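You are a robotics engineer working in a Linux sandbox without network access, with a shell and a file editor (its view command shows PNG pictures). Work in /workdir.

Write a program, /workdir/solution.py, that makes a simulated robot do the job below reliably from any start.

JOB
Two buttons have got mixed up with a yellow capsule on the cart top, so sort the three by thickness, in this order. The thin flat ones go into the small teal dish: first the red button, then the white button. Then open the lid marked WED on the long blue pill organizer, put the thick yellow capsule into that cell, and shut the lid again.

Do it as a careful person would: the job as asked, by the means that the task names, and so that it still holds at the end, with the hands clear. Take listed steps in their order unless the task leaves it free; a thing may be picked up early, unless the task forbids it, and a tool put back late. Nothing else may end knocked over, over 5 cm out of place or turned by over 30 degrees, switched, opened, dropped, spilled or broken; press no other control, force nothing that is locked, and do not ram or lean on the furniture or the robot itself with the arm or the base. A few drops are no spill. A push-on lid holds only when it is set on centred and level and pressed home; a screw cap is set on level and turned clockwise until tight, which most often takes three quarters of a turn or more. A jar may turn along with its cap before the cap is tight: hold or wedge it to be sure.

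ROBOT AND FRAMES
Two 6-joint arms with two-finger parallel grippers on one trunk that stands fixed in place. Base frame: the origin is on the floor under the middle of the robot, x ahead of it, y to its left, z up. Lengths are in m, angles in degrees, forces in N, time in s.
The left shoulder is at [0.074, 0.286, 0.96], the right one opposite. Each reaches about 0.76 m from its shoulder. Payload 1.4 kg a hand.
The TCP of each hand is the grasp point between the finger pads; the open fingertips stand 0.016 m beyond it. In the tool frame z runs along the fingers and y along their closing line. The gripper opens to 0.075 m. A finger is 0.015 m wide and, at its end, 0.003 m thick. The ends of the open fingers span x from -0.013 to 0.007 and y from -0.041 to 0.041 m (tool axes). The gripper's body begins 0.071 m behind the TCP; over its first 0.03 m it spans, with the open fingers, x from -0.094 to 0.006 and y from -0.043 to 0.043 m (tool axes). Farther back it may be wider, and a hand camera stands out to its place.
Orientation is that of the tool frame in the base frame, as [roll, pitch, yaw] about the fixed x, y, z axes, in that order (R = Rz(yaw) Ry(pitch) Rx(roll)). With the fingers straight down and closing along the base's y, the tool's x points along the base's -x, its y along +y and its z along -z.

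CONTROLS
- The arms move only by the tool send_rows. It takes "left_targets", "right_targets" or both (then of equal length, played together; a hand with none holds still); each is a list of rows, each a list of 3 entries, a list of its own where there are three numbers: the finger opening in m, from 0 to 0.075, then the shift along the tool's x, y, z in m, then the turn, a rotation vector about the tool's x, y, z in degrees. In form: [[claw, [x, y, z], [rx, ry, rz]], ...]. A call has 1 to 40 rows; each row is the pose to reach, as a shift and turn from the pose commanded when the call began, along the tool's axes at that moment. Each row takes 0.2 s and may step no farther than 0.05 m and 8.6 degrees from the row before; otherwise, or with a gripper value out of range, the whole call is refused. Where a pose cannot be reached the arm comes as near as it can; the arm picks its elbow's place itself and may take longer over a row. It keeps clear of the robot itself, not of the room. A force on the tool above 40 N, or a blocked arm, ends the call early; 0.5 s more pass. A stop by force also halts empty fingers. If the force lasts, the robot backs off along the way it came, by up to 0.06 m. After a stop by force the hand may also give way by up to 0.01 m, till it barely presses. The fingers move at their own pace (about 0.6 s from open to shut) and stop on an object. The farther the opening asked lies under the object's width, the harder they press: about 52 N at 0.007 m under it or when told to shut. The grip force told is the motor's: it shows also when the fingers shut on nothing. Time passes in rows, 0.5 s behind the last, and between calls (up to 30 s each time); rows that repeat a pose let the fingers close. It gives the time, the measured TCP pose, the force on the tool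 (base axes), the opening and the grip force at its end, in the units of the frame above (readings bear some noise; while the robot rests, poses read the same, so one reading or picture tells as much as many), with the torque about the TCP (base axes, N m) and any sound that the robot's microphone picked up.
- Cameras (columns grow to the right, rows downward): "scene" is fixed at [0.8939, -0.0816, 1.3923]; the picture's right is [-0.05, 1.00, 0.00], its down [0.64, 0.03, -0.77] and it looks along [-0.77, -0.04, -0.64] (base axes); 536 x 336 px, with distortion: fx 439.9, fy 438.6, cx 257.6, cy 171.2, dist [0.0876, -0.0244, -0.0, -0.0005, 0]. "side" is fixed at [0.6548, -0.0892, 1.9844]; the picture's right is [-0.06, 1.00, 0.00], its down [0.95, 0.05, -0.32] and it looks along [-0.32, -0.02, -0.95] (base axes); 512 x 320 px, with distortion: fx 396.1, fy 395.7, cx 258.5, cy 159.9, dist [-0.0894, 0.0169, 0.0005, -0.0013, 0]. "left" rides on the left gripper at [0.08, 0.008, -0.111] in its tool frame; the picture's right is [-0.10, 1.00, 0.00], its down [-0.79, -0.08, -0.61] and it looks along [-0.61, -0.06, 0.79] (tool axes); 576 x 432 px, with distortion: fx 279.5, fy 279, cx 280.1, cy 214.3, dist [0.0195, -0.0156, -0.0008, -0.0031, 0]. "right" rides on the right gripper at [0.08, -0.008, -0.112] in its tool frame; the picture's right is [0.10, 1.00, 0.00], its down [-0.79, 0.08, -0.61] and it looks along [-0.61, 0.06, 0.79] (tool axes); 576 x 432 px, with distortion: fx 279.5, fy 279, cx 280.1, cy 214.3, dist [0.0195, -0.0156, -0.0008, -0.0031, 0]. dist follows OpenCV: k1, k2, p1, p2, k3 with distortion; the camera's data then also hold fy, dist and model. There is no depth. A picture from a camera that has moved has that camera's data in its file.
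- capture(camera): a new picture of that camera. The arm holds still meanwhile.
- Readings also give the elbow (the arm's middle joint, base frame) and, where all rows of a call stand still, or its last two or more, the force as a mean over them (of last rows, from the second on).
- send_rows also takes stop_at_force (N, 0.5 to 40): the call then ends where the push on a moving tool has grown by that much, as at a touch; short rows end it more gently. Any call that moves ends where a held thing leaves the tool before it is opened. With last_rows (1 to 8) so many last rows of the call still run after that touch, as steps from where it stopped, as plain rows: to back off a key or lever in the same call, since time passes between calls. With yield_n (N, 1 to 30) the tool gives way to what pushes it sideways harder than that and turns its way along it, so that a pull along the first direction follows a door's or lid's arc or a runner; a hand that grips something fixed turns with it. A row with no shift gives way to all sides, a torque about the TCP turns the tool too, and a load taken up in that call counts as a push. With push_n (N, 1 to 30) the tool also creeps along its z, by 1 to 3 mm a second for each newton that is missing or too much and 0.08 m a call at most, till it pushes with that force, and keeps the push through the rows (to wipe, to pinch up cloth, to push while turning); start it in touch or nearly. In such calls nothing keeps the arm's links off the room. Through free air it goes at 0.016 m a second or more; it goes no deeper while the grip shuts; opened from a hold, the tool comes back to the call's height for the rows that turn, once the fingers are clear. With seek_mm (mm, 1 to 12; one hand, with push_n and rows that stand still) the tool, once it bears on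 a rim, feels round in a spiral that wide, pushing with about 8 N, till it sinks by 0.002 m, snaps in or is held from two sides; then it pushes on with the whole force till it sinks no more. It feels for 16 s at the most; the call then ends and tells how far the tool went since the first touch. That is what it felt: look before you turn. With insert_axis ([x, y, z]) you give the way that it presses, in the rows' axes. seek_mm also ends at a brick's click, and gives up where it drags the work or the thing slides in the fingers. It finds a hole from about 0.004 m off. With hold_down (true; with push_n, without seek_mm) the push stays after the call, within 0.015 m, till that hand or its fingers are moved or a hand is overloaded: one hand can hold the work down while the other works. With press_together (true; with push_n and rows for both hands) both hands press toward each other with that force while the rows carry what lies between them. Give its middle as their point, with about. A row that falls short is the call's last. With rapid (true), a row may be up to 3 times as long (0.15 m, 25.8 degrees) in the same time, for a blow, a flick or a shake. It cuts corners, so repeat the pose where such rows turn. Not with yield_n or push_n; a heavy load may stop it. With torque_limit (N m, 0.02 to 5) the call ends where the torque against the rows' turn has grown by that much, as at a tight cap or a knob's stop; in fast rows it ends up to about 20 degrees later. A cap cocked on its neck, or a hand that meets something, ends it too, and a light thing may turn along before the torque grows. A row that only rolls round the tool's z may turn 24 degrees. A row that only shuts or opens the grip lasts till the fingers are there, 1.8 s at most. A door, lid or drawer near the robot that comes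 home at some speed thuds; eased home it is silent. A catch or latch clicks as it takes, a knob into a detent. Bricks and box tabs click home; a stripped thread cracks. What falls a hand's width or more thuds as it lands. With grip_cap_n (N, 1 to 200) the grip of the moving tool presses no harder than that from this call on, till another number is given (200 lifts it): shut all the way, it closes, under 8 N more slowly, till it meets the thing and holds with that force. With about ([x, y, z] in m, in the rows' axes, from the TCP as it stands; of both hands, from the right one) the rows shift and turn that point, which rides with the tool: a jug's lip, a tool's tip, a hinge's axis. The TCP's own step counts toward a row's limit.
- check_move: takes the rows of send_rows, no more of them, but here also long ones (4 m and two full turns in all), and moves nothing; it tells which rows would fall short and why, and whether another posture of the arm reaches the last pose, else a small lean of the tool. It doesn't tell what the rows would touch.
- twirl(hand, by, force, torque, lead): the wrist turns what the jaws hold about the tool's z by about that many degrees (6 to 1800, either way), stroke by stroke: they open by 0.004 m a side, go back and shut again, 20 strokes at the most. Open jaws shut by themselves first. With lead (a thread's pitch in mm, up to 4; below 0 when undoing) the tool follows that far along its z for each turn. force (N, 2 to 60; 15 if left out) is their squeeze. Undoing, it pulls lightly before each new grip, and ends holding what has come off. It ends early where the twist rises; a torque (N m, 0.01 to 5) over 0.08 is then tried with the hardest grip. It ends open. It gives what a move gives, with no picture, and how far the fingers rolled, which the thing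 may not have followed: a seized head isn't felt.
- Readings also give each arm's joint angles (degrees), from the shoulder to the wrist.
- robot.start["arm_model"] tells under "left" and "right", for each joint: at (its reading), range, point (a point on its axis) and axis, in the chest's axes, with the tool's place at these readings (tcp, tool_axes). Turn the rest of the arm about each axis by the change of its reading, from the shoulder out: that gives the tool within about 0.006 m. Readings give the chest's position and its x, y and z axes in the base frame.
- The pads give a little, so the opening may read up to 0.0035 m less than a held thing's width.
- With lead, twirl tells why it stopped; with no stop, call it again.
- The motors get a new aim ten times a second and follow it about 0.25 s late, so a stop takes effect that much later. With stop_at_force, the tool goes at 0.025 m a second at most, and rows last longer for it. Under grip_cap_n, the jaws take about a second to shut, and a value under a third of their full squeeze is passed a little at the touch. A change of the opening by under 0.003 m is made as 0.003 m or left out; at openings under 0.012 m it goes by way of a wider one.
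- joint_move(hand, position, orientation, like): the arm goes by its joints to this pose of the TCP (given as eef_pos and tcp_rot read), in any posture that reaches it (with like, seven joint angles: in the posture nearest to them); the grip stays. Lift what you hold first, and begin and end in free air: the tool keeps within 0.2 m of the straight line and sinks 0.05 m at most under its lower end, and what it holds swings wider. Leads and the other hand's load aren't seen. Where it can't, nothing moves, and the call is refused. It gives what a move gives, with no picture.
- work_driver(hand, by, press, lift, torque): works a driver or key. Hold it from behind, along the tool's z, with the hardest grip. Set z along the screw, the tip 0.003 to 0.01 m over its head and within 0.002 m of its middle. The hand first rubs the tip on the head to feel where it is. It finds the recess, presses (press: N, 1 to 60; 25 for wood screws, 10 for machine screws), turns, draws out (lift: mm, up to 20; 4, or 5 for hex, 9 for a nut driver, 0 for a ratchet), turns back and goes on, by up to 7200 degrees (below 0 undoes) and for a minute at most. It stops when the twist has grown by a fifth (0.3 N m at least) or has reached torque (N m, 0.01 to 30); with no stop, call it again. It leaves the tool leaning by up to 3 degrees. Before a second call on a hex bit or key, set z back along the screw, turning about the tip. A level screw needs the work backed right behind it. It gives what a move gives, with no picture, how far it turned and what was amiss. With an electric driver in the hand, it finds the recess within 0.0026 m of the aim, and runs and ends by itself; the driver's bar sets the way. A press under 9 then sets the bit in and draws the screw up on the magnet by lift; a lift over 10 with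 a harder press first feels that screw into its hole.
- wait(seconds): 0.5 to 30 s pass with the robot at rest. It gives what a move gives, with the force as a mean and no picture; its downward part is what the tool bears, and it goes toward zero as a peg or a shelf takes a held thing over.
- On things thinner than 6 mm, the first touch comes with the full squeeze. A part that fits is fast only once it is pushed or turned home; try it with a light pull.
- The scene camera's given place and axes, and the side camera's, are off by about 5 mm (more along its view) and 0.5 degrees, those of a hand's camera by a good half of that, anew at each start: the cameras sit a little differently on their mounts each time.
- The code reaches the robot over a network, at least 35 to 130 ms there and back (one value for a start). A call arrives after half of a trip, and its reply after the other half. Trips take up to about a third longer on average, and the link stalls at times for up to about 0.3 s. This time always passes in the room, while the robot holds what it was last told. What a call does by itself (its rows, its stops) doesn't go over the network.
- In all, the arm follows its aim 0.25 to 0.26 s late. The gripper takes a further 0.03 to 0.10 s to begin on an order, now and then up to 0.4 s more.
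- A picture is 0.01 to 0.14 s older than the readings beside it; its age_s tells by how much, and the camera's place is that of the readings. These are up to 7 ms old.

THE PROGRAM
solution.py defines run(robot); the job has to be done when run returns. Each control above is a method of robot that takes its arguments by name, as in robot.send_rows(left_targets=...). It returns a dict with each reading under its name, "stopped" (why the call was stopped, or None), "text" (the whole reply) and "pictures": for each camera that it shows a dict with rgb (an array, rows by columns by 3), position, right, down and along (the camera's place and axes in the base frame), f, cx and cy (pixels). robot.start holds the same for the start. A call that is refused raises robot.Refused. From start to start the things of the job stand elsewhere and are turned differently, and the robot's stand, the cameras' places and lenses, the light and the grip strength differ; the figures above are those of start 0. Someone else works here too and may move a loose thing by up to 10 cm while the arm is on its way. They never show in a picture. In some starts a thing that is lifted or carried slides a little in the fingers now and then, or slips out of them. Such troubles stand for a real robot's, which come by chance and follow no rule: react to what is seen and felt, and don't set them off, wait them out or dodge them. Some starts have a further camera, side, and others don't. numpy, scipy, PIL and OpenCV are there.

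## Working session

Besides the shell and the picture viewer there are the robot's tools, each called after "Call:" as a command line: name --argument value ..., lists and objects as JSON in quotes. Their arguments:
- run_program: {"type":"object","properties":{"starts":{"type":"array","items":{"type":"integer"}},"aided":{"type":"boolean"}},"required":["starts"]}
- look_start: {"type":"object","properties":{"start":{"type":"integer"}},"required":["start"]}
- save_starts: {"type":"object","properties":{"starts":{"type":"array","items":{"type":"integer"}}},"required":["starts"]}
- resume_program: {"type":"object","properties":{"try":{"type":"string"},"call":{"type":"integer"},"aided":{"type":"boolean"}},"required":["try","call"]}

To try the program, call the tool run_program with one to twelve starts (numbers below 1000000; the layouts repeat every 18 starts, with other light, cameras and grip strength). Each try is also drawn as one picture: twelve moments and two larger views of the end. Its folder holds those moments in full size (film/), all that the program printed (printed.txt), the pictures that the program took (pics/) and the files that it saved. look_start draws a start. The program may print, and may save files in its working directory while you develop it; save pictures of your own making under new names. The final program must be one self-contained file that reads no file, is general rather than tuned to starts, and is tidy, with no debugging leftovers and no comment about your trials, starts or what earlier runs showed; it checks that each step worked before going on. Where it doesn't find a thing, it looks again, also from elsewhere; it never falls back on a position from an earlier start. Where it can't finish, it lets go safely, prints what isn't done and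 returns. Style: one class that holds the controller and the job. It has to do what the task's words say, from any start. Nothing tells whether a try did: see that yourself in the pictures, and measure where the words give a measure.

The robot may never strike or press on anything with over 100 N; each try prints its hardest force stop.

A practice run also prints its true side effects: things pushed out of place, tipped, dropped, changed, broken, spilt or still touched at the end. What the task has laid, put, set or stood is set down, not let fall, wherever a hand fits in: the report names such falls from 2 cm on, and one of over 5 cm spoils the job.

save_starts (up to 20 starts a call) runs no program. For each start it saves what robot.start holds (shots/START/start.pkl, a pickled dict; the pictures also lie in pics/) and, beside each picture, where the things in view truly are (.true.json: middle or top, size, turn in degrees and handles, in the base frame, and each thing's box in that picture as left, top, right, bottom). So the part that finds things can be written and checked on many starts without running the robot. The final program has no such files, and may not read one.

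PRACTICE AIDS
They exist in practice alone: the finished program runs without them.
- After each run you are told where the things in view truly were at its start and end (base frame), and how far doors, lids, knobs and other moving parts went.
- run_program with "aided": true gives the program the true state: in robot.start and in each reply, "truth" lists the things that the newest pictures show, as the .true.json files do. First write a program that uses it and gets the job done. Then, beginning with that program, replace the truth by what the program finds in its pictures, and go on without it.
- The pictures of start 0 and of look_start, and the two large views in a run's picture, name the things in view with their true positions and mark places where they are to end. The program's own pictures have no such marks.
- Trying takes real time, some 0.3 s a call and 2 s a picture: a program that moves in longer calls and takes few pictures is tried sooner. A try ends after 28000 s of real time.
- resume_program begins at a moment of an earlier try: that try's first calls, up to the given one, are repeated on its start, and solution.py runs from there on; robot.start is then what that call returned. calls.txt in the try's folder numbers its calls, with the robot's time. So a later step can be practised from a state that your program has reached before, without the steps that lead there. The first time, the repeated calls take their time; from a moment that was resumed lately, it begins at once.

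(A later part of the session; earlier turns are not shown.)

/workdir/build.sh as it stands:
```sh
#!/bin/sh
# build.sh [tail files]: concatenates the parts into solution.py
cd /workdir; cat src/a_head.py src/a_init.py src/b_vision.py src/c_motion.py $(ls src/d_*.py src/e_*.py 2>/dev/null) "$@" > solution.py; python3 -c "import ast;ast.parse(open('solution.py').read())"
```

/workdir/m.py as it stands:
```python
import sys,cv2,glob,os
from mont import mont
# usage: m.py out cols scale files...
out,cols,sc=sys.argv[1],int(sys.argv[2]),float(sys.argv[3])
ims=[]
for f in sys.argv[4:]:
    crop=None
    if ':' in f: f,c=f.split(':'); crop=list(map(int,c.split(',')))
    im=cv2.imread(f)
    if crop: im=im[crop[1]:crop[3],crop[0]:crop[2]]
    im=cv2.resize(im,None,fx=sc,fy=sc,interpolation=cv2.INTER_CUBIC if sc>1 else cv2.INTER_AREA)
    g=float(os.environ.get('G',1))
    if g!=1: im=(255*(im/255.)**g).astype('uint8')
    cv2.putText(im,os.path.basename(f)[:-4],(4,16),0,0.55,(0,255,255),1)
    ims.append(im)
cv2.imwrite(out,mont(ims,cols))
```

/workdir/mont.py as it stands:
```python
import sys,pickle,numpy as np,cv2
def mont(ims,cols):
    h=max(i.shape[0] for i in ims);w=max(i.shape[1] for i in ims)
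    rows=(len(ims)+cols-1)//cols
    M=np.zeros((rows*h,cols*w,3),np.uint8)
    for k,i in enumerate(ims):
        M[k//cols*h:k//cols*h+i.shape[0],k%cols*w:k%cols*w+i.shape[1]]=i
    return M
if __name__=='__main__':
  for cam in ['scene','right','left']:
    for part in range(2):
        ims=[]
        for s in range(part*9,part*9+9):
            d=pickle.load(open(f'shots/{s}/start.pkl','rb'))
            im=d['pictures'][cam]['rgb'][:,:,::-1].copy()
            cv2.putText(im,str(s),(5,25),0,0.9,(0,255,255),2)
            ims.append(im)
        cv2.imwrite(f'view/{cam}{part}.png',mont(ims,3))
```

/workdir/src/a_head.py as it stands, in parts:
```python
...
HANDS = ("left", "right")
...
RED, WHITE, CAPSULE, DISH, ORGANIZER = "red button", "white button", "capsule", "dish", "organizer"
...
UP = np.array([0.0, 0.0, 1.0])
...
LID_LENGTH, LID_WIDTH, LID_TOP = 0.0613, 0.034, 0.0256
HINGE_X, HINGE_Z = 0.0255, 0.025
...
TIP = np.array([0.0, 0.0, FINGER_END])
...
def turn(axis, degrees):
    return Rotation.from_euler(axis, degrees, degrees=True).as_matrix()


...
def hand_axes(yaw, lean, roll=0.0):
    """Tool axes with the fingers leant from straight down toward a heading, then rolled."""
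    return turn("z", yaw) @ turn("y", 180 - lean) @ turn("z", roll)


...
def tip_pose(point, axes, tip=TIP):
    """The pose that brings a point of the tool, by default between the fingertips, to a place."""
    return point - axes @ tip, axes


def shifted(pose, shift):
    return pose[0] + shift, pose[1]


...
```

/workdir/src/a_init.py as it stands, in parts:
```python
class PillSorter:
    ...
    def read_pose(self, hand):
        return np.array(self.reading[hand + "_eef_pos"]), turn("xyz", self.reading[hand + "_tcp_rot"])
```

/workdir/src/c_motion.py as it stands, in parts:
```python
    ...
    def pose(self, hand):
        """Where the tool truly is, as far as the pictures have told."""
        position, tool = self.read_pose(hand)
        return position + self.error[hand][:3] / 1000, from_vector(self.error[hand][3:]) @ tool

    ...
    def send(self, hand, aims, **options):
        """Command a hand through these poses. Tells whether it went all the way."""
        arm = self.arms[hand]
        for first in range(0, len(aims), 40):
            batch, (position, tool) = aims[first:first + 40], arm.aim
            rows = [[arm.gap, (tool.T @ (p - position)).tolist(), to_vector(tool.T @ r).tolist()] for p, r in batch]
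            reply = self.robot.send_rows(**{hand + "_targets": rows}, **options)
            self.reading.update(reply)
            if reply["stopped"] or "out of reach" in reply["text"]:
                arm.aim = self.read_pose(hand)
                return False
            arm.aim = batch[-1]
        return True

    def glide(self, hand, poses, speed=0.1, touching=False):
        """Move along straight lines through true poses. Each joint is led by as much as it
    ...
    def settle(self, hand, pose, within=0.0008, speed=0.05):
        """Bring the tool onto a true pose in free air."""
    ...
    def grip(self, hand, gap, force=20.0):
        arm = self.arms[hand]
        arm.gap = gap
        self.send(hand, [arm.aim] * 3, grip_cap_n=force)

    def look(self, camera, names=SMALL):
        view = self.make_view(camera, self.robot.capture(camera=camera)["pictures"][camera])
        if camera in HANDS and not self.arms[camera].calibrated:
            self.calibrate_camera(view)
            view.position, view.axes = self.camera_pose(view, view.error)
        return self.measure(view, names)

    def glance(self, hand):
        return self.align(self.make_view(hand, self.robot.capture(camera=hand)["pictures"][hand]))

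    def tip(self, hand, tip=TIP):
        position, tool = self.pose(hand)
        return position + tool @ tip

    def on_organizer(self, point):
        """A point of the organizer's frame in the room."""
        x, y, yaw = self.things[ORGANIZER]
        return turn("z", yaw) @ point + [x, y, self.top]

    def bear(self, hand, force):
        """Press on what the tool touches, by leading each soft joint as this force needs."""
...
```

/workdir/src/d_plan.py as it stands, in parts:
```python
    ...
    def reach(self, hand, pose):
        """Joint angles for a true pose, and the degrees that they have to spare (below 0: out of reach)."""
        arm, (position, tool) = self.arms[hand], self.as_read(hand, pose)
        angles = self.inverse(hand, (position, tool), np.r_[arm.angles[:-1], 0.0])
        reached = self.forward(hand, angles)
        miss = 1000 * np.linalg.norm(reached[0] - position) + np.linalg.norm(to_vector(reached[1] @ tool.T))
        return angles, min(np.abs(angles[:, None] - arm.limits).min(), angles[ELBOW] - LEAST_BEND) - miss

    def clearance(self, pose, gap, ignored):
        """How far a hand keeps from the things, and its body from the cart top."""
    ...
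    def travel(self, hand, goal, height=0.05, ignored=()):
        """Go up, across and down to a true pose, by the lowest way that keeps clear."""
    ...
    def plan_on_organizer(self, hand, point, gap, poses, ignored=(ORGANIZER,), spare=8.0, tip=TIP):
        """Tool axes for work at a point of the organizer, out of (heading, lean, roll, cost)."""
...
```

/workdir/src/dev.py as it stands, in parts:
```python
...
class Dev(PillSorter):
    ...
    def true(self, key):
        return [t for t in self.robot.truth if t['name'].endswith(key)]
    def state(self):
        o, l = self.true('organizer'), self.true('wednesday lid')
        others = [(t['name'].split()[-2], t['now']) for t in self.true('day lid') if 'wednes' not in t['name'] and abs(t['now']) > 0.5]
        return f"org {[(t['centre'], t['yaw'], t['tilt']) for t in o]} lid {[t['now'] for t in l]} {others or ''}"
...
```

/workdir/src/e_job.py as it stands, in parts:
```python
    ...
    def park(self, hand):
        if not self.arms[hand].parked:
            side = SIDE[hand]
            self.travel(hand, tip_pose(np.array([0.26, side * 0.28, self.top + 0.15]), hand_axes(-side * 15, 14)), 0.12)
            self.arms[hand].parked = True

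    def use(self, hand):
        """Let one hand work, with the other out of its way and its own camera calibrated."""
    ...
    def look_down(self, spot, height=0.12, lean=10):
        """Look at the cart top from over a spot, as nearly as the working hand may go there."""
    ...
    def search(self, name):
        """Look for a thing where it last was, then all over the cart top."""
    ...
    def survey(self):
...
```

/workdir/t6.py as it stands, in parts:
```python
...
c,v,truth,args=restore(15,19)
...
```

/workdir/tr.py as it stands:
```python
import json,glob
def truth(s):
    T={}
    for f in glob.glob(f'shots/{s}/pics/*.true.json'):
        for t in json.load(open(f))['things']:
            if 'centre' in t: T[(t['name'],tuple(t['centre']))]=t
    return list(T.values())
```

```bash
cd /workdir && grep "SPARE" -A70 runs/016_start9/printed.txt | grep -v "tip to" | cut -c1-170
```

```text
SPARE (array([ 40.9,  31. , 158.1, -68.7, 125.3, 101.4]), np.float64(16.633451495080752)) (array([ 42.6,  19.4, 151.4, -39.1, 129.4,  96.9]), np.float64(21.07569752108061
#16 left grip (0.021, 200.0) -> 0.0206 0.0
#19 look left err [ 0.5  5.1 -7.6  1.8  1.3 -0.4] A org[ 0.6 -0.1]
IN upper [-22.4 -29.   30.4] 0.0206 0.0 [-1.8, 0.1, 3.0] org [([0.438, 0.12, 0.812], -87.0, 0)] lid [-0.0] 
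BEAR upper [-23.5 -31.3  28.6] 0.021 1.8 [-0.6, 0.7, 6.5] org [([0.439, 0.119, 0.812], -87.0, 0)] lid [-0.0] 
SHUT upper [-22.5 -30.8  28.8] 0.0124 1.9 [-1.4, 0.4, 1.0] org [([0.439, 0.119, 0.812], -87.0, 0)] lid [-0.0] 
BEAR upper [-34.7 -28.7  12.8] 0.0113 0.0 [-0.5, 0.0, 8.5] org [([0.425, 0.119, 0.829], -92.0, 70)] lid [0.0] 
ROT 1.5 upper [-34.5 -28.8  12.3] 0.0113 0.2 [-1.2, 0.1, 5.6] org [([0.425, 0.119, 0.829], -92.0, 70)] lid [0.0] 
ROT 3.0 upper [-34.4 -29.   12. ] 0.0113 0.1 [-1.3, 0.6, 6.5] org [([0.425, 0.119, 0.829], -92.0, 70)] lid [0.0] 
ROT 4.5 upper [-34.5 -30.   11.7] 0.0114 0.1 [-1.2, 1.6, 5.9] org [([0.425, 0.119, 0.829], -92.0, 70)] lid [0.0] 
ROT 6.0 upper [-34.3 -30.5  11.5] 0.0114 0.0 [0.1, 2.2, 6.5] org [([0.425, 0.119, 0.829], -92.0, 70)] lid [0.0] 
ROT 7.5 upper [-34.1 -30.7  11.5] 0.0114 0.1 [0.1, 1.6, 6.1] org [([0.425, 0.119, 0.829], -92.0, 70)] lid [0.0] 
ROT 9.0 upper [-33.8 -30.8  11.2] 0.0114 0.0 [-0.5, 1.9, 6.1] org [([0.425, 0.119, 0.829], -92.0, 70)] lid [0.0] 
ROT 10.5 upper [-33.7 -31.1  11. ] 0.0114 0.1 [-0.2, 0.6, 5.9] org [([0.425, 0.119, 0.829], -92.0, 70)] lid [0.0] 
ROT 12.0 upper [-32.9 -31.1  10.6] 0.0114 0.1 [-0.4, 0.0, 7.1] org [([0.425, 0.119, 0.829], -92.0, 70)] lid [0.0] 
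ROT 13.5 upper [-32.8 -31.4  10.3] 0.0114 0.1 [0.0, 0.5, 6.0] org [([0.425, 0.119, 0.829], -92.0, 70)] lid [0.0] 
ROT 15.0 upper [-32.7 -31.6  10.1] 0.0114 0.1 [-1.9, 1.1, 7.5] org [([0.425, 0.119, 0.829], -92.0, 70)] lid [0.0] 
ROT 16.5 upper [-32.6 -31.9   9.9] 0.0114 0.0 [-1.2, 0.5, 8.1] org [([0.425, 0.119, 0.829], -92.0, 70)] lid [0.0] 
ROT 18.0 upper [-32.6 -32.5   9.6] 0.0114 0.1 [0.1, -0.1, 7.6] org [([0.425, 0.119, 0.829], -92.0, 70)] lid [0.0] 
EASE upper [-24.8 -34.3  20.8] 0.0213 0.1 [-0.3, -0.3, -1.2] org [([0.451, 0.118, 0.812], -91.0, 0)] lid [-0.0] 
OUT upper [-47.4 -29.2  35.6] 0.0214 0.0 [2.7, -1.0, -2.3] org [([0.451, 0.118, 0.812], -91.0, 0)] lid [-0.0] 
#43 look left err [-0.4  6.5 -7.2  1.3  0.9 -0.3]  org[-2.2  1.9]
#44 left grip (0.04, 200.0) -> 0.0404 0.0
org [([0.451, 0.118, 0.812], -91.0, 0)] lid [-0.0] 
ARC 12 org [([0.452, 0.119, 0.815], -91.0, 6)] lid [0.0] 
ARC 30 org [([0.455, 0.119, 0.82], -91.0, 19)] lid [0.0] 
ARC 50 org [([0.461, 0.119, 0.825], -92.0, 37)] lid [0.0] 
ARC 70 org [([0.455, 0.119, 0.812], -92.0, 0)] lid [-0.0] 
ARC 90 org [([0.455, 0.119, 0.812], -92.0, 0)] lid [-0.0] 
ARC 105 org [([0.455, 0.119, 0.812], -92.0, 0)] lid [-0.0] 
org [([0.455, 0.119, 0.812], -92.0, 0)] lid [-0.0] 
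KEYS ['taken', 'time_s', 'text', 'truth', 'pictures', 'stopped'] calls 61 cpu 6
```

```bash
cd /workdir
python3 - <<'EOF'
s=open('src/c_motion.py').read()
s=s.replace('''                arm.aim = self.read_pose(hand)
                return False''','''                for halted in HANDS if reply["stopped"] else [hand]:
                    self.arms[halted].aim = self.read_pose(halted)
                return False''')
open('src/c_motion.py','w').write(s)
EOF
cat > exp/e10.py <<'EOF'
def hold(c):
    h = c.plan_on_organizer("right", [-0.012, -0.078, LID_TOP], 0.0, [
        (heading, lean, 0, 0.1 * abs(heading - 75) + 0.3 * abs(lean - 34))
        for heading, lean in product(range(55, 96, 5), (26, 30, 34, 38))], spare=12)
    c.arms["right"].parked = False
    c.grip("right", 0.0)
    c.travel("right", shifted(h.pose, 0.035 * UP), 0.07)
    c.glance("right")
    c.settle("right", shifted(h.pose, 0.012 * UP), 0.002)
    c.glide("right", [shifted(h.pose, 0.003 * UP)], 0.02, touching=True)
    return c.bear("right", -8 * UP) and c.bear("right", -16 * UP)
def lid(c, h, lean, roll):
    axes = hand_axes(h, lean, roll)
    def at(x, y, z, tip=TIP):
        return tip_pose(c.on_organizer([x, y, z]), turn('z', c.things[ORGANIZER][2]) @ axes, tip)
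    show = lambda s: print(s, (c.tip('left') - c.on_organizer(np.zeros(3))) * 1000, c.reading['left_finger_gap'], c.reading['left_grasp_force'], c.reading['left_force'], c.reading['right_force'], c.state())
    y0 = -0.024
    print('SPARE', c.reach('left', at(-0.025, y0, 0.025)), c.clearance(at(-0.025, y0, 0.025), 0.026, [ORGANIZER]))
    c.grip("left", 0.026, 200.0)
    c.travel("left", at(-0.075, -0.055, 0.065), 0.06)
    hold(c)
    c.look("left", ())
    c.settle("left", at(-0.055, y0, 0.035), 0.003)
    c.settle("left", at(-0.046, y0, 0.025), 0.001)
    c.glide("left", [at(-0.0245, y0, 0.025)], 0.02, touching=True); show('IN')
    c.robot.capture(camera='left')
    for f in (4, 10, 16, 25):
        c.grip('left', 0.0, f); show(f'PINCH {f}')
    c.robot.capture(camera='left'); c.robot.capture(camera='scene')
    gap = 0.026
    c.grip('left', gap, 200); show('OPEN')
    finger = TIP + [0, gap / 2, 0]
    c.glide('left', [at(-0.030, -0.005, 0.017, finger)], 0.03, touching=True); show('SHIFT')
    for a in (12, 30, 50, 70, 90, 105):
        r = 0.053
        c.glide('left', [at(HINGE_X - r * np.cos(np.radians(a)), -0.004, HINGE_Z + r * np.sin(np.radians(a)), finger)], 0.03, touching=True)
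        show(f'ARC {a}')
        if a in (12, 50, 105): c.robot.capture(camera='left')
    c.glide('left', [at(-0.06, 0, 0.09, finger)], 0.05); show('BACK')
    c.lid_angle = 105
    c.bear('right', -3 * UP)
    c.glide('right', [shifted(c.pose('right'), np.array([0, -0.01, 0.05]))], 0.05); show('FREE')
    c.park('right')
    c.look_down(c.on_organizer([-0.02, 0, 0])); c.look('scene', ())
def shut(c):
    c.grip('left', 0.0, 200)
    o = c.plan_on_organizer('left', [0.062, 0, 0.07], 0.0, [(0, l, 0, .3 * abs(l - 10)) for l in range(10, 51, 2)])
    at = lambda x, z: tip_pose(c.on_organizer([x, 0, z]), o.pose[1])
    show = lambda s: print(s, (c.tip('left') - c.on_organizer(np.zeros(3))) * 1000, c.reading['left_force'], c.state())
    c.travel('left', at(0.075, 0.11), 0.11)
    c.look('left', ())
    c.glide('left', [at(0.07, 0.068)], 0.04); show('BEHIND')
    for a in (90, 60, 30, 12):
        r = 0.045
        c.glide('left', [at(HINGE_X - r * np.cos(np.radians(a)), HINGE_Z + 0.004 + r * np.sin(np.radians(a)))], 0.03, touching=True); show(f'DOWN {a}')
    c.glide('left', [at(-0.016, 0.028)], 0.02, touching=True); show('ON')
    for f in range(4, 30, 3):
        c.bear('left', -f * UP)
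        if c.true('wednesday lid')[0]['now'] < 0.3: break
    c.bear('left', -3 * UP)
    c.glide('left', [at(-0.016, 0.08)], 0.04); show('END')
    c.lid_angle = 0
    c.look_down(c.on_organizer([-0.02, 0, 0]))
def job(c):
    c.survey()
    c.use('left')
    c.search(ORGANIZER)
    lid(c, -3, 65, -69)
    shut(c)
EOF
./build.sh src/dev.py exp/e10.py
```

```text
(no output)
```

Call:
run_program --starts '[9]' --aided true

```text
start 9: the program ran to its end; ended at 173 s after 73 calls; force stops 0; side effects: none; picture: runs/017_start9/film.png
truly, at the start (base frame, m): coat button middle [0.369, 0.093, 0.802], turned -37.0 degrees; pill dish middle [0.458, -0.117, 0.81], turned 81.0 degrees; coat button middle [0.364, -0.086, 0.802], turned -10.0 degrees; morning pill organizer wednesday lid middle [0.421, 0.12, 0.826], turned to -0.0 degrees (shut 0.0, open 110.0); fish oil capsule middle [0.359, 0.178, 0.805], turned -10.0 degrees; morning pill organizer wednesday cell top [0.426, 0.12, 0.804], turned -90.0 degrees; morning pill organizer monday lid middle [0.421, 0.191, 0.826], turned to -0.0 degrees (shut 0.0, open 110.0); morning pill organizer tuesday lid middle [0.421, 0.156, 0.826], turned to -0.0 degrees (shut 0.0, open 110.0); morning pill organizer sunday lid middle [0.421, 0.227, 0.826], turned to -0.0 degrees (shut 0.0, open 110.0); morning pill organizer saturday lid middle [0.421, 0.013, 0.826], turned to -0.0 degrees (shut 0.0, open 110.0); morning pill organizer thursday lid middle [0.421, 0.084, 0.826], turned to -0.0 degrees (shut 0.0, open 110.0); morning pill organizer middle [0.426, 0.12, 0.812], turned -90.0 degrees; morning pill organizer friday lid middle [0.421, 0.048, 0.826], turned to -0.0 degrees (shut 0.0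, open 110.0); microwave timer middle [0.383, 0.42, 0.93], turned to 0.0 degrees (shut 0.0, open 200.0); cart leaf bracket middle [0.339, 0.434, 0.733], turned to 0.0 degrees (shut 0.0, open 90.0); lid middle [0.706, -0.09, 1.01], turned 90.0 degrees
truly, at the end (base frame, m): coat button middle [0.369, 0.093, 0.802], turned -37.0 degrees; pill dish middle [0.458, -0.117, 0.81], turned 81.0 degrees; coat button middle [0.364, -0.086, 0.802], turned -10.0 degrees; morning pill organizer wednesday lid middle [0.43, 0.121, 0.826], turned to -0.0 degrees (shut 0.0, open 110.0); fish oil capsule middle [0.359, 0.178, 0.805], turned -10.0 degrees; morning pill organizer wednesday cell top [0.435, 0.121, 0.804], turned -93.0 degrees; morning pill organizer tuesday lid middle [0.431, 0.157, 0.826], turned to -0.0 degrees (shut 0.0, open 110.0); morning pill organizer thursday lid middle [0.428, 0.085, 0.826], turned to -0.0 degrees (shut 0.0, open 110.0); morning pill organizer middle [0.435, 0.121, 0.812], turned -93.0 degrees; morning pill organizer monday lid middle [0.433, 0.192, 0.826], turned to -0.0 degrees (shut 0.0, open 110.0); morning pill organizer friday lid middle [0.426, 0.05, 0.826], turned to -0.0 degrees (shut 0.0, open 110.0); morning pill organizer sunday lid middle [0.434, 0.228, 0.826], turned to -0.0 degrees (shut 0.0, open 110.0); morning pill organizer saturday lid middle [0.425, 0.014, 0.826], turned to -0.0 degrees (shut 0.0, open 110.0); microwave timer middle [0.383, 0.42, 0.93], turned to 0.0 degrees (shut 0.0, open 200.0); cart leaf bracket middle [0.339, 0.434, 0.733], turned to 0.0 degrees (shut 0.0, open 90.0); water bottle middle [0.706, -0.09, 0.906], turned 90.0 degrees
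truly, parts that move: morning pill organizer wednesday lid turns from 0 (shut) to 110 (open) degrees: -0 at the start, -0 to 103.8 on the way, -0 at the end; morning pill organizer monday lid turns from 0 (shut) to 110 (open) degrees: -0 at the start, -0 to -0 on the way, -0 at the end; morning pill organizer tuesday lid turns from 0 (shut) to 110 (open) degrees: -0 at the start, -0 to -0 on the way, -0 at the end; morning pill organizer sunday lid turns from 0 (shut) to 110 (open) degrees: -0 at the start, -0 to -0 on the way, -0 at the end; morning pill organizer saturday lid turns from 0 (shut) to 110 (open) degrees: -0 at the start, -0 to -0 on the way, -0 at the end; morning pill organizer thursday lid turns from 0 (shut) to 110 (open) degrees: -0 at the start, -0 to -0 on the way, -0 at the end; morning pill organizer friday lid turns from 0 (shut) to 110 (open) degrees: -0 at the start, -0 to -0 on the way, -0 at the end; microwave timer turns from 0 (shut) to 200 (open) degrees: 0 at the start, 0 to 0 on the way, 0 at the end
  0.4] A org[2.8 1.6]
#59 t=145.0 left tip to [507.7 119.   68. ] miss [-0.3  0.9 -4.7] 0.3deg F [7.3, -3.4, 1.1] 
BEHIND [69.6 -2.5 63.3] [7.3, -3.4, 1.1] org [([0.435, 0.121, 0.812], -93.0, 0)] lid [103.8] 
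#60 t=148.0 left tip to [463.2 121.3  74. ] miss [ 0.8 -1.4  1. ] 0.4deg F [6.3, -2.2, 0.9] 
DOWN 90 [26.2 -2.8 75. ] [6.3, -2.2, 0.9] org [([0.435, 0.121, 0.812], -93.0, 0)] lid [84.6] 
#61 t=150.3 left tip to [440.8 122.4  68. ] miss [ 1.5 -0.3  1.5] 0.4deg F [5.7, -1.7, 0.4] 
DOWN 60 [ 4.5 -0.4 69.5] [5.7, -1.7, 0.4] org [([0.435, 0.121, 0.812], -93.0, 0)] lid [55.9] 
#62 t=152.7 left tip to [424.3 123.3  51.5] miss [ 2.2 -0.7  1.3] 0.3deg F [4.8, -1.6, -0.1] 
DOWN 30 [-11.3  -0.   52.8] [4.8, -1.6, -0.1] org [([0.435, 0.121, 0.812], -93.0, 0)] lid [25.3] 
#63 t=154.7 left tip to [419.3 123.5  38.4] miss [ 3.1 -1.9  2.5] 0.4deg F [3.7, -0.6, -0.1] 
DOWN 12 [-15.4  -0.9  40.9] [3.7, -0.6, -0.1] org [([0.435, 0.121, 0.812], -93.0, 0)] lid [8.6] 
#64 t=156.8 left tip to [421.8 123.4  28. ] miss [ 2.8 -3.   8.1] 1.1deg F [1.5, 0.6, 2.9] 
ON [-12.9  -2.3  36.1] [1.5, 0.6, 2.9] org [([0.435, 0.121, 0.812], -93.0, 0)] lid [3.7] 
#65 bear left [-0. -0. -4.] F [-3.8, 1.9, 2.5] tip [-13.1  -1.9  35.7] org [([0.435, 0.121, 0.812], -93.0, 0)] lid [3.6] 
#66 bear left [-0. -0. -7.] F [1.8, -1.1, 6.4] tip [-13.2  -2.1  35.2] org [([0.435, 0.121, 0.812], -93.0, 0)] lid [3.2] 
#67 bear left [ -0.  -0. -10.] F [1.1, 0.1, 9.6] tip [-13.6  -2.1  34.3] org [([0.435, 0.121, 0.812], -93.0, 0)] lid [2.9] 
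#68 bear left [ -0.  -0. -13.] F [-0.8, -0.3, 11.6] tip [-13.3  -1.5  33.4] org [([0.435, 0.121, 0.812], -93.0, 0)] lid [2.7] 
   #69 | None ['heard: click']
#69 bear left [ -0.  -0. -16.] F [2.9, -1.4, 15.9] tip [-13.7  -0.9  31.3] org [([0.435, 0.121, 0.812], -93.0, 0)] lid [-0.0] 
#70 bear left [-0. -0. -3.] F [-3.6, -0.2, 4.7] tip [-12.9  -0.3  33.1] org [([0.435, 0.121, 0.812], -93.0, 0)] lid [-0.0] 
#71 t=168.6 left tip to [421.8 123.4  80. ] miss [-0.3 -0.9 -1.9] 0.5deg F [-0.1, -0.2, -1.6] 
END [-16.3  -0.   78.1] [-0.1, -0.2, -1.6] org [([0.435, 0.121, 0.812], -93.0, 0)] lid [-0.0] 
   plan left {'gap': 0.0, 'room': 0.094, 'merit': 12.0, 'left_over': 28.047}
#72 t=172.9 left tip to [397.8 123.6 120. ] miss [ 0.5  0.4 -1.1] 0.3deg F [0.7, 0.1, -1.4] 
#73 look left err [ 0.   5.  -5.1  2.4  0.3  0.6] A org[1.6 0.4] dis[-0.  -2.2] red[ 0.6 -0.2] whi[ 0.1 -1.7] cap[ 0.3 -0.4]
KEYS ['pictures', 'taken', 'truth', 'heard', 'text', 'stopped', 'time_s'] calls 73 cpu 10
```

```bash
cd /workdir && grep "SPARE" -A120 runs/017_start9/printed.txt | grep -v "tip to" | cut -c1-170 | head -52
```

```text
SPARE (array([ 38.5,  24.7, 157.5, -62.4, 120.3,  87.8]), np.float64(17.454697746585694)) 0.008989648733739575
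#16 left grip (0.026, 200.0) -> 0.0256 0.2
   plan right {'gap': 0.0, 'choice': (75, 34), 'room': 0.042, 'merit': 12.0, 'left_over': 57.563}
#19 right grip (0.0,) -> 0.0007 0.0
#21 glance right False err [-3.1 11.8 -2.   1.7 -3.5 -2.4] (211, np.float64(0.89), array([ 0.5, -1.7, -1.7, -7.6, -0.8, -0.6]))
#24 bear right [-0. -0. -8.] F [1.2, 0.2, 11.3] tip [-11.8 -78.6  28.9] org [([0.426, 0.12, 0.812], -90.0, 0)] lid [-0.0] 
#25 bear right [ -0.  -0. -16.] F [-2.1, -2.6, 17.7] tip [-11.9 -79.6  27.2] org [([0.426, 0.12, 0.812], -90.0, 0)] lid [-0.0] 
#26 look left err [-0.5  5.1 -8.8  2.3  0.8  0.2] A org[ 2.3 -0.4]
IN [-28.2 -25.7  21.2] 0.0257 0.6 [-3.9, 1.3, 2.2] [-2.5, -2.5, 17.3] org [([0.426, 0.12, 0.812], -90.0, 0)] lid [-0.0] 
#32 left grip (0.0, 4) -> 0.0157 5.0
PINCH 4 [-26.5 -27.3  24.7] 0.0157 5.0 [-4.8, 0.5, 1.9] [-2.6, -2.1, 16.8] org [([0.431, 0.12, 0.812], -92.0, 0)] lid [0.1] 
#33 left grip (0.0, 10) -> 0.0145 7.6
PINCH 10 [-26.1 -27.3  24.9] 0.0145 7.6 [-5.0, 0.9, 0.2] [-3.0, -2.3, 17.8] org [([0.432, 0.12, 0.812], -92.0, 0)] lid [0.1] 
#34 left grip (0.0, 16) -> 0.0141 14.4
PINCH 16 [-25.9 -27.2  25.3] 0.0141 14.4 [-5.0, 1.5, -0.5] [-2.7, -2.4, 17.4] org [([0.432, 0.12, 0.812], -92.0, 0)] lid [0.3] 
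#35 left grip (0.0, 25) -> 0.0111 21.0
PINCH 25 [-25.  -26.7  26.1] 0.0111 21.0 [-3.0, 1.7, -0.1] [-1.8, -3.1, 17.2] org [([0.434, 0.12, 0.812], -93.0, 0)] lid [10.0] 
#38 left grip (0.026, 200) -> 0.0261 0.1
OPEN [-25.6 -25.9  23.8] 0.0261 0.1 [-2.3, 1.0, 1.4] [-2.5, -2.3, 17.7] org [([0.434, 0.12, 0.812], -93.0, 0)] lid [10.0] 
SHIFT [-25.6 -10.9  28.3] 0.0261 0.0 [0.6, -1.3, -3.1] [-2.0, -2.6, 17.6] org [([0.434, 0.12, 0.812], -93.0, 0)] lid [10.0] 
ARC 12 [-21.1 -10.4  48.8] 0.0261 0.1 [-0.2, -0.7, -3.6] [-2.2, -1.7, 16.7] org [([0.434, 0.12, 0.812], -93.0, 0)] lid [15.7] 
ARC 30 [-15.4 -10.7  64.4] 0.0261 0.0 [-0.2, -0.6, -3.6] [-2.8, -2.4, 17.0] org [([0.434, 0.12, 0.812], -93.0, 0)] lid [30.6] 
ARC 50 [-4.9 -9.6 77.4] 0.0261 0.1 [-0.6, -0.2, -3.8] [-1.6, -1.4, 16.9] org [([0.434, 0.12, 0.812], -93.0, 0)] lid [47.8] 
ARC 70 [ 12.8 -11.1  88.8] 0.0261 0.0 [-1.7, -0.7, -1.8] [-2.7, -1.8, 17.2] org [([0.434, 0.12, 0.812], -93.0, 0)] lid [70.2] 
ARC 90 [29.2 -9.2 86.9] 0.0261 0.0 [-3.3, 0.6, 0.8] [-2.3, -1.7, 17.0] org [([0.434, 0.12, 0.812], -93.0, 0)] lid [87.7] 
ARC 105 [42.8 -9.9 86.2] 0.0261 0.1 [-3.3, 0.0, 2.7] [-3.1, -1.9, 16.1] org [([0.434, 0.121, 0.812], -93.0, 0)] lid [103.8] 
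BACK [-54.2  -5.4 103.3] 0.0261 0.1 [3.5, -1.2, -2.0] [-2.7, -1.7, 17.1] org [([0.434, 0.121, 0.812], -93.0, 0)] lid [103.8] 
#50 bear right [-0. -0. -3.] F [-0.4, 0.4, 7.0] tip [ -5.4 -75.9  29.5] org [([0.435, 0.121, 0.812], -93.0, 0)] lid [103.8] 
FREE [-54.5  -5.3 103.1] 0.0261 0.1 [3.4, -1.8, -2.7] [1.3, 1.6, -2.6] org [([0.435, 0.121, 0.812], -93.0, 0)] lid [103.8] 
   plan left {'gap': 0.026, 'room': 0.083, 'merit': 12.0, 'left_over': 27.129}
#54 look left err [-0.9  4.1 -4.5  2.4  0.3  0.5] A org[1.2 0.8] dis[ 1.1 -1.5] red[ 0.8 -0.5] whi[ 1.3 -1.5] cap[ 0.5 -0.9]
#55 look scene err [-0.3  2.1  5.3 -0.7 -0.4  0.1] A org[2.2 0.5] dis[-0.7 -2.1]
#56 left grip (0.0, 200) -> 0.0 41.6
   plan left {'gap': 0.0, 'choice': (0, 10), 'room': 0.118, 'merit': 12.0, 'left_over': 23.163}
#58 look left err [-1.4  3.1 -1.1  2.8  0.3  0.4] A org[2.8 1.6]
BEHIND [69.6 -2.5 63.3] [7.3, -3.4, 1.1] org [([0.435, 0.121, 0.812], -93.0, 0)] lid [103.8] 
DOWN 90 [26.2 -2.8 75. ] [6.3, -2.2, 0.9] org [([0.435, 0.121, 0.812], -93.0, 0)] lid [84.6] 
DOWN 60 [ 4.5 -0.4 69.5] [5.7, -1.7, 0.4] org [([0.435, 0.121, 0.812], -93.0, 0)] lid [55.9] 
DOWN 30 [-11.3  -0.   52.8] [4.8, -1.6, -0.1] org [([0.435, 0.121, 0.812], -93.0, 0)] lid [25.3] 
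DOWN 12 [-15.4  -0.9  40.9] [3.7, -0.6, -0.1] org [([0.435, 0.121, 0.812], -93.0, 0)] lid [8.6] 
ON [-12.9  -2.3  36.1] [1.5, 0.6, 2.9] org [([0.435, 0.121, 0.812], -93.0, 0)] lid [3.7] 
#65 bear left [-0. -0. -4.] F [-3.8, 1.9, 2.5] tip [-13.1  -1.9  35.7] org [([0.435, 0.121, 0.812], -93.0, 0)] lid [3.6] 
#66 bear left [-0. -0. -7.] F [1.8, -1.1, 6.4] tip [-13.2  -2.1  35.2] org [([0.435, 0.121, 0.812], -93.0, 0)] lid [3.2] 
#67 bear left [ -0.  -0. -10.] F [1.1, 0.1, 9.6] tip [-13.6  -2.1  34.3] org [([0.435, 0.121, 0.812], -93.0, 0)] lid [2.9] 
#68 bear left [ -0.  -0. -13.] F [-0.8, -0.3, 11.6] tip [-13.3  -1.5  33.4] org [([0.435, 0.121, 0.812], -93.0, 0)] lid [2.7] 
   #69 | None ['heard: click']
#69 bear left [ -0.  -0. -16.] F [2.9, -1.4, 15.9] tip [-13.7  -0.9  31.3] org [([0.435, 0.121, 0.812], -93.0, 0)] lid [-0.0] 
#70 bear left [-0. -0. -3.] F [-3.6, -0.2, 4.7] tip [-12.9  -0.3  33.1] org [([0.435, 0.121, 0.812], -93.0, 0)] lid [-0.0] 
END [-16.3  -0.   78.1] [-0.1, -0.2, -1.6] org [([0.435, 0.121, 0.812], -93.0, 0)] lid [-0.0] 
   plan left {'gap': 0.0, 'room': 0.094, 'merit': 12.0, 'left_over': 28.047}
#73 look left err [ 0.   5.  -5.1  2.4  0.3  0.6] A org[1.6 0.4] dis[-0.  -2.2] red[ 0.6 -0.2] whi[ 0.1 -1.7] cap[ 0.3 -0.4]
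KEYS ['pictures', 'taken', 'truth', 'heard', 'text', 'stopped', 'time_s'] calls 73 cpu 10
```

```bash
cd /workdir
python3 - <<'EOF'
from tr import truth as tr
for s in range(18):
    T=tr(s)
    g=lambda k:[t for t in T if t['name'].endswith(k)]
    o=g('organizer')[0]['centre']
    known=('lid','button','capsule','dish','organizer','cell','bracket','timer','dial')
    print(s,[(t['name'].split()[-1],round((t['centre'][0]-o[0])*1000),round((t['centre'][1]-o[1])*1000),t['centre'][2]) for t in T if not t['name'].endswith(known) and t['centre'][2]>.79],end='; ')
EOF
R=runs/017_start9; G=0.7 python3 m.py view/a.png 3 0.42 $R/o021_right.jpg $R/o026_left.jpg $R/o054_left.jpg $R/o055_scene.jpg $R/o058_left.jpg $R/o073_left.jpg
```

```text
0 []; 1 []; 2 []; 3 []; 4 []; 5 []; 6 []; 7 []; 8 []; 9 []; 10 []; 11 [('turntable', 53, 448, 1.148)]; 12 []; 13 []; 14 []; 15 []; 16 []; 17 []; 
```

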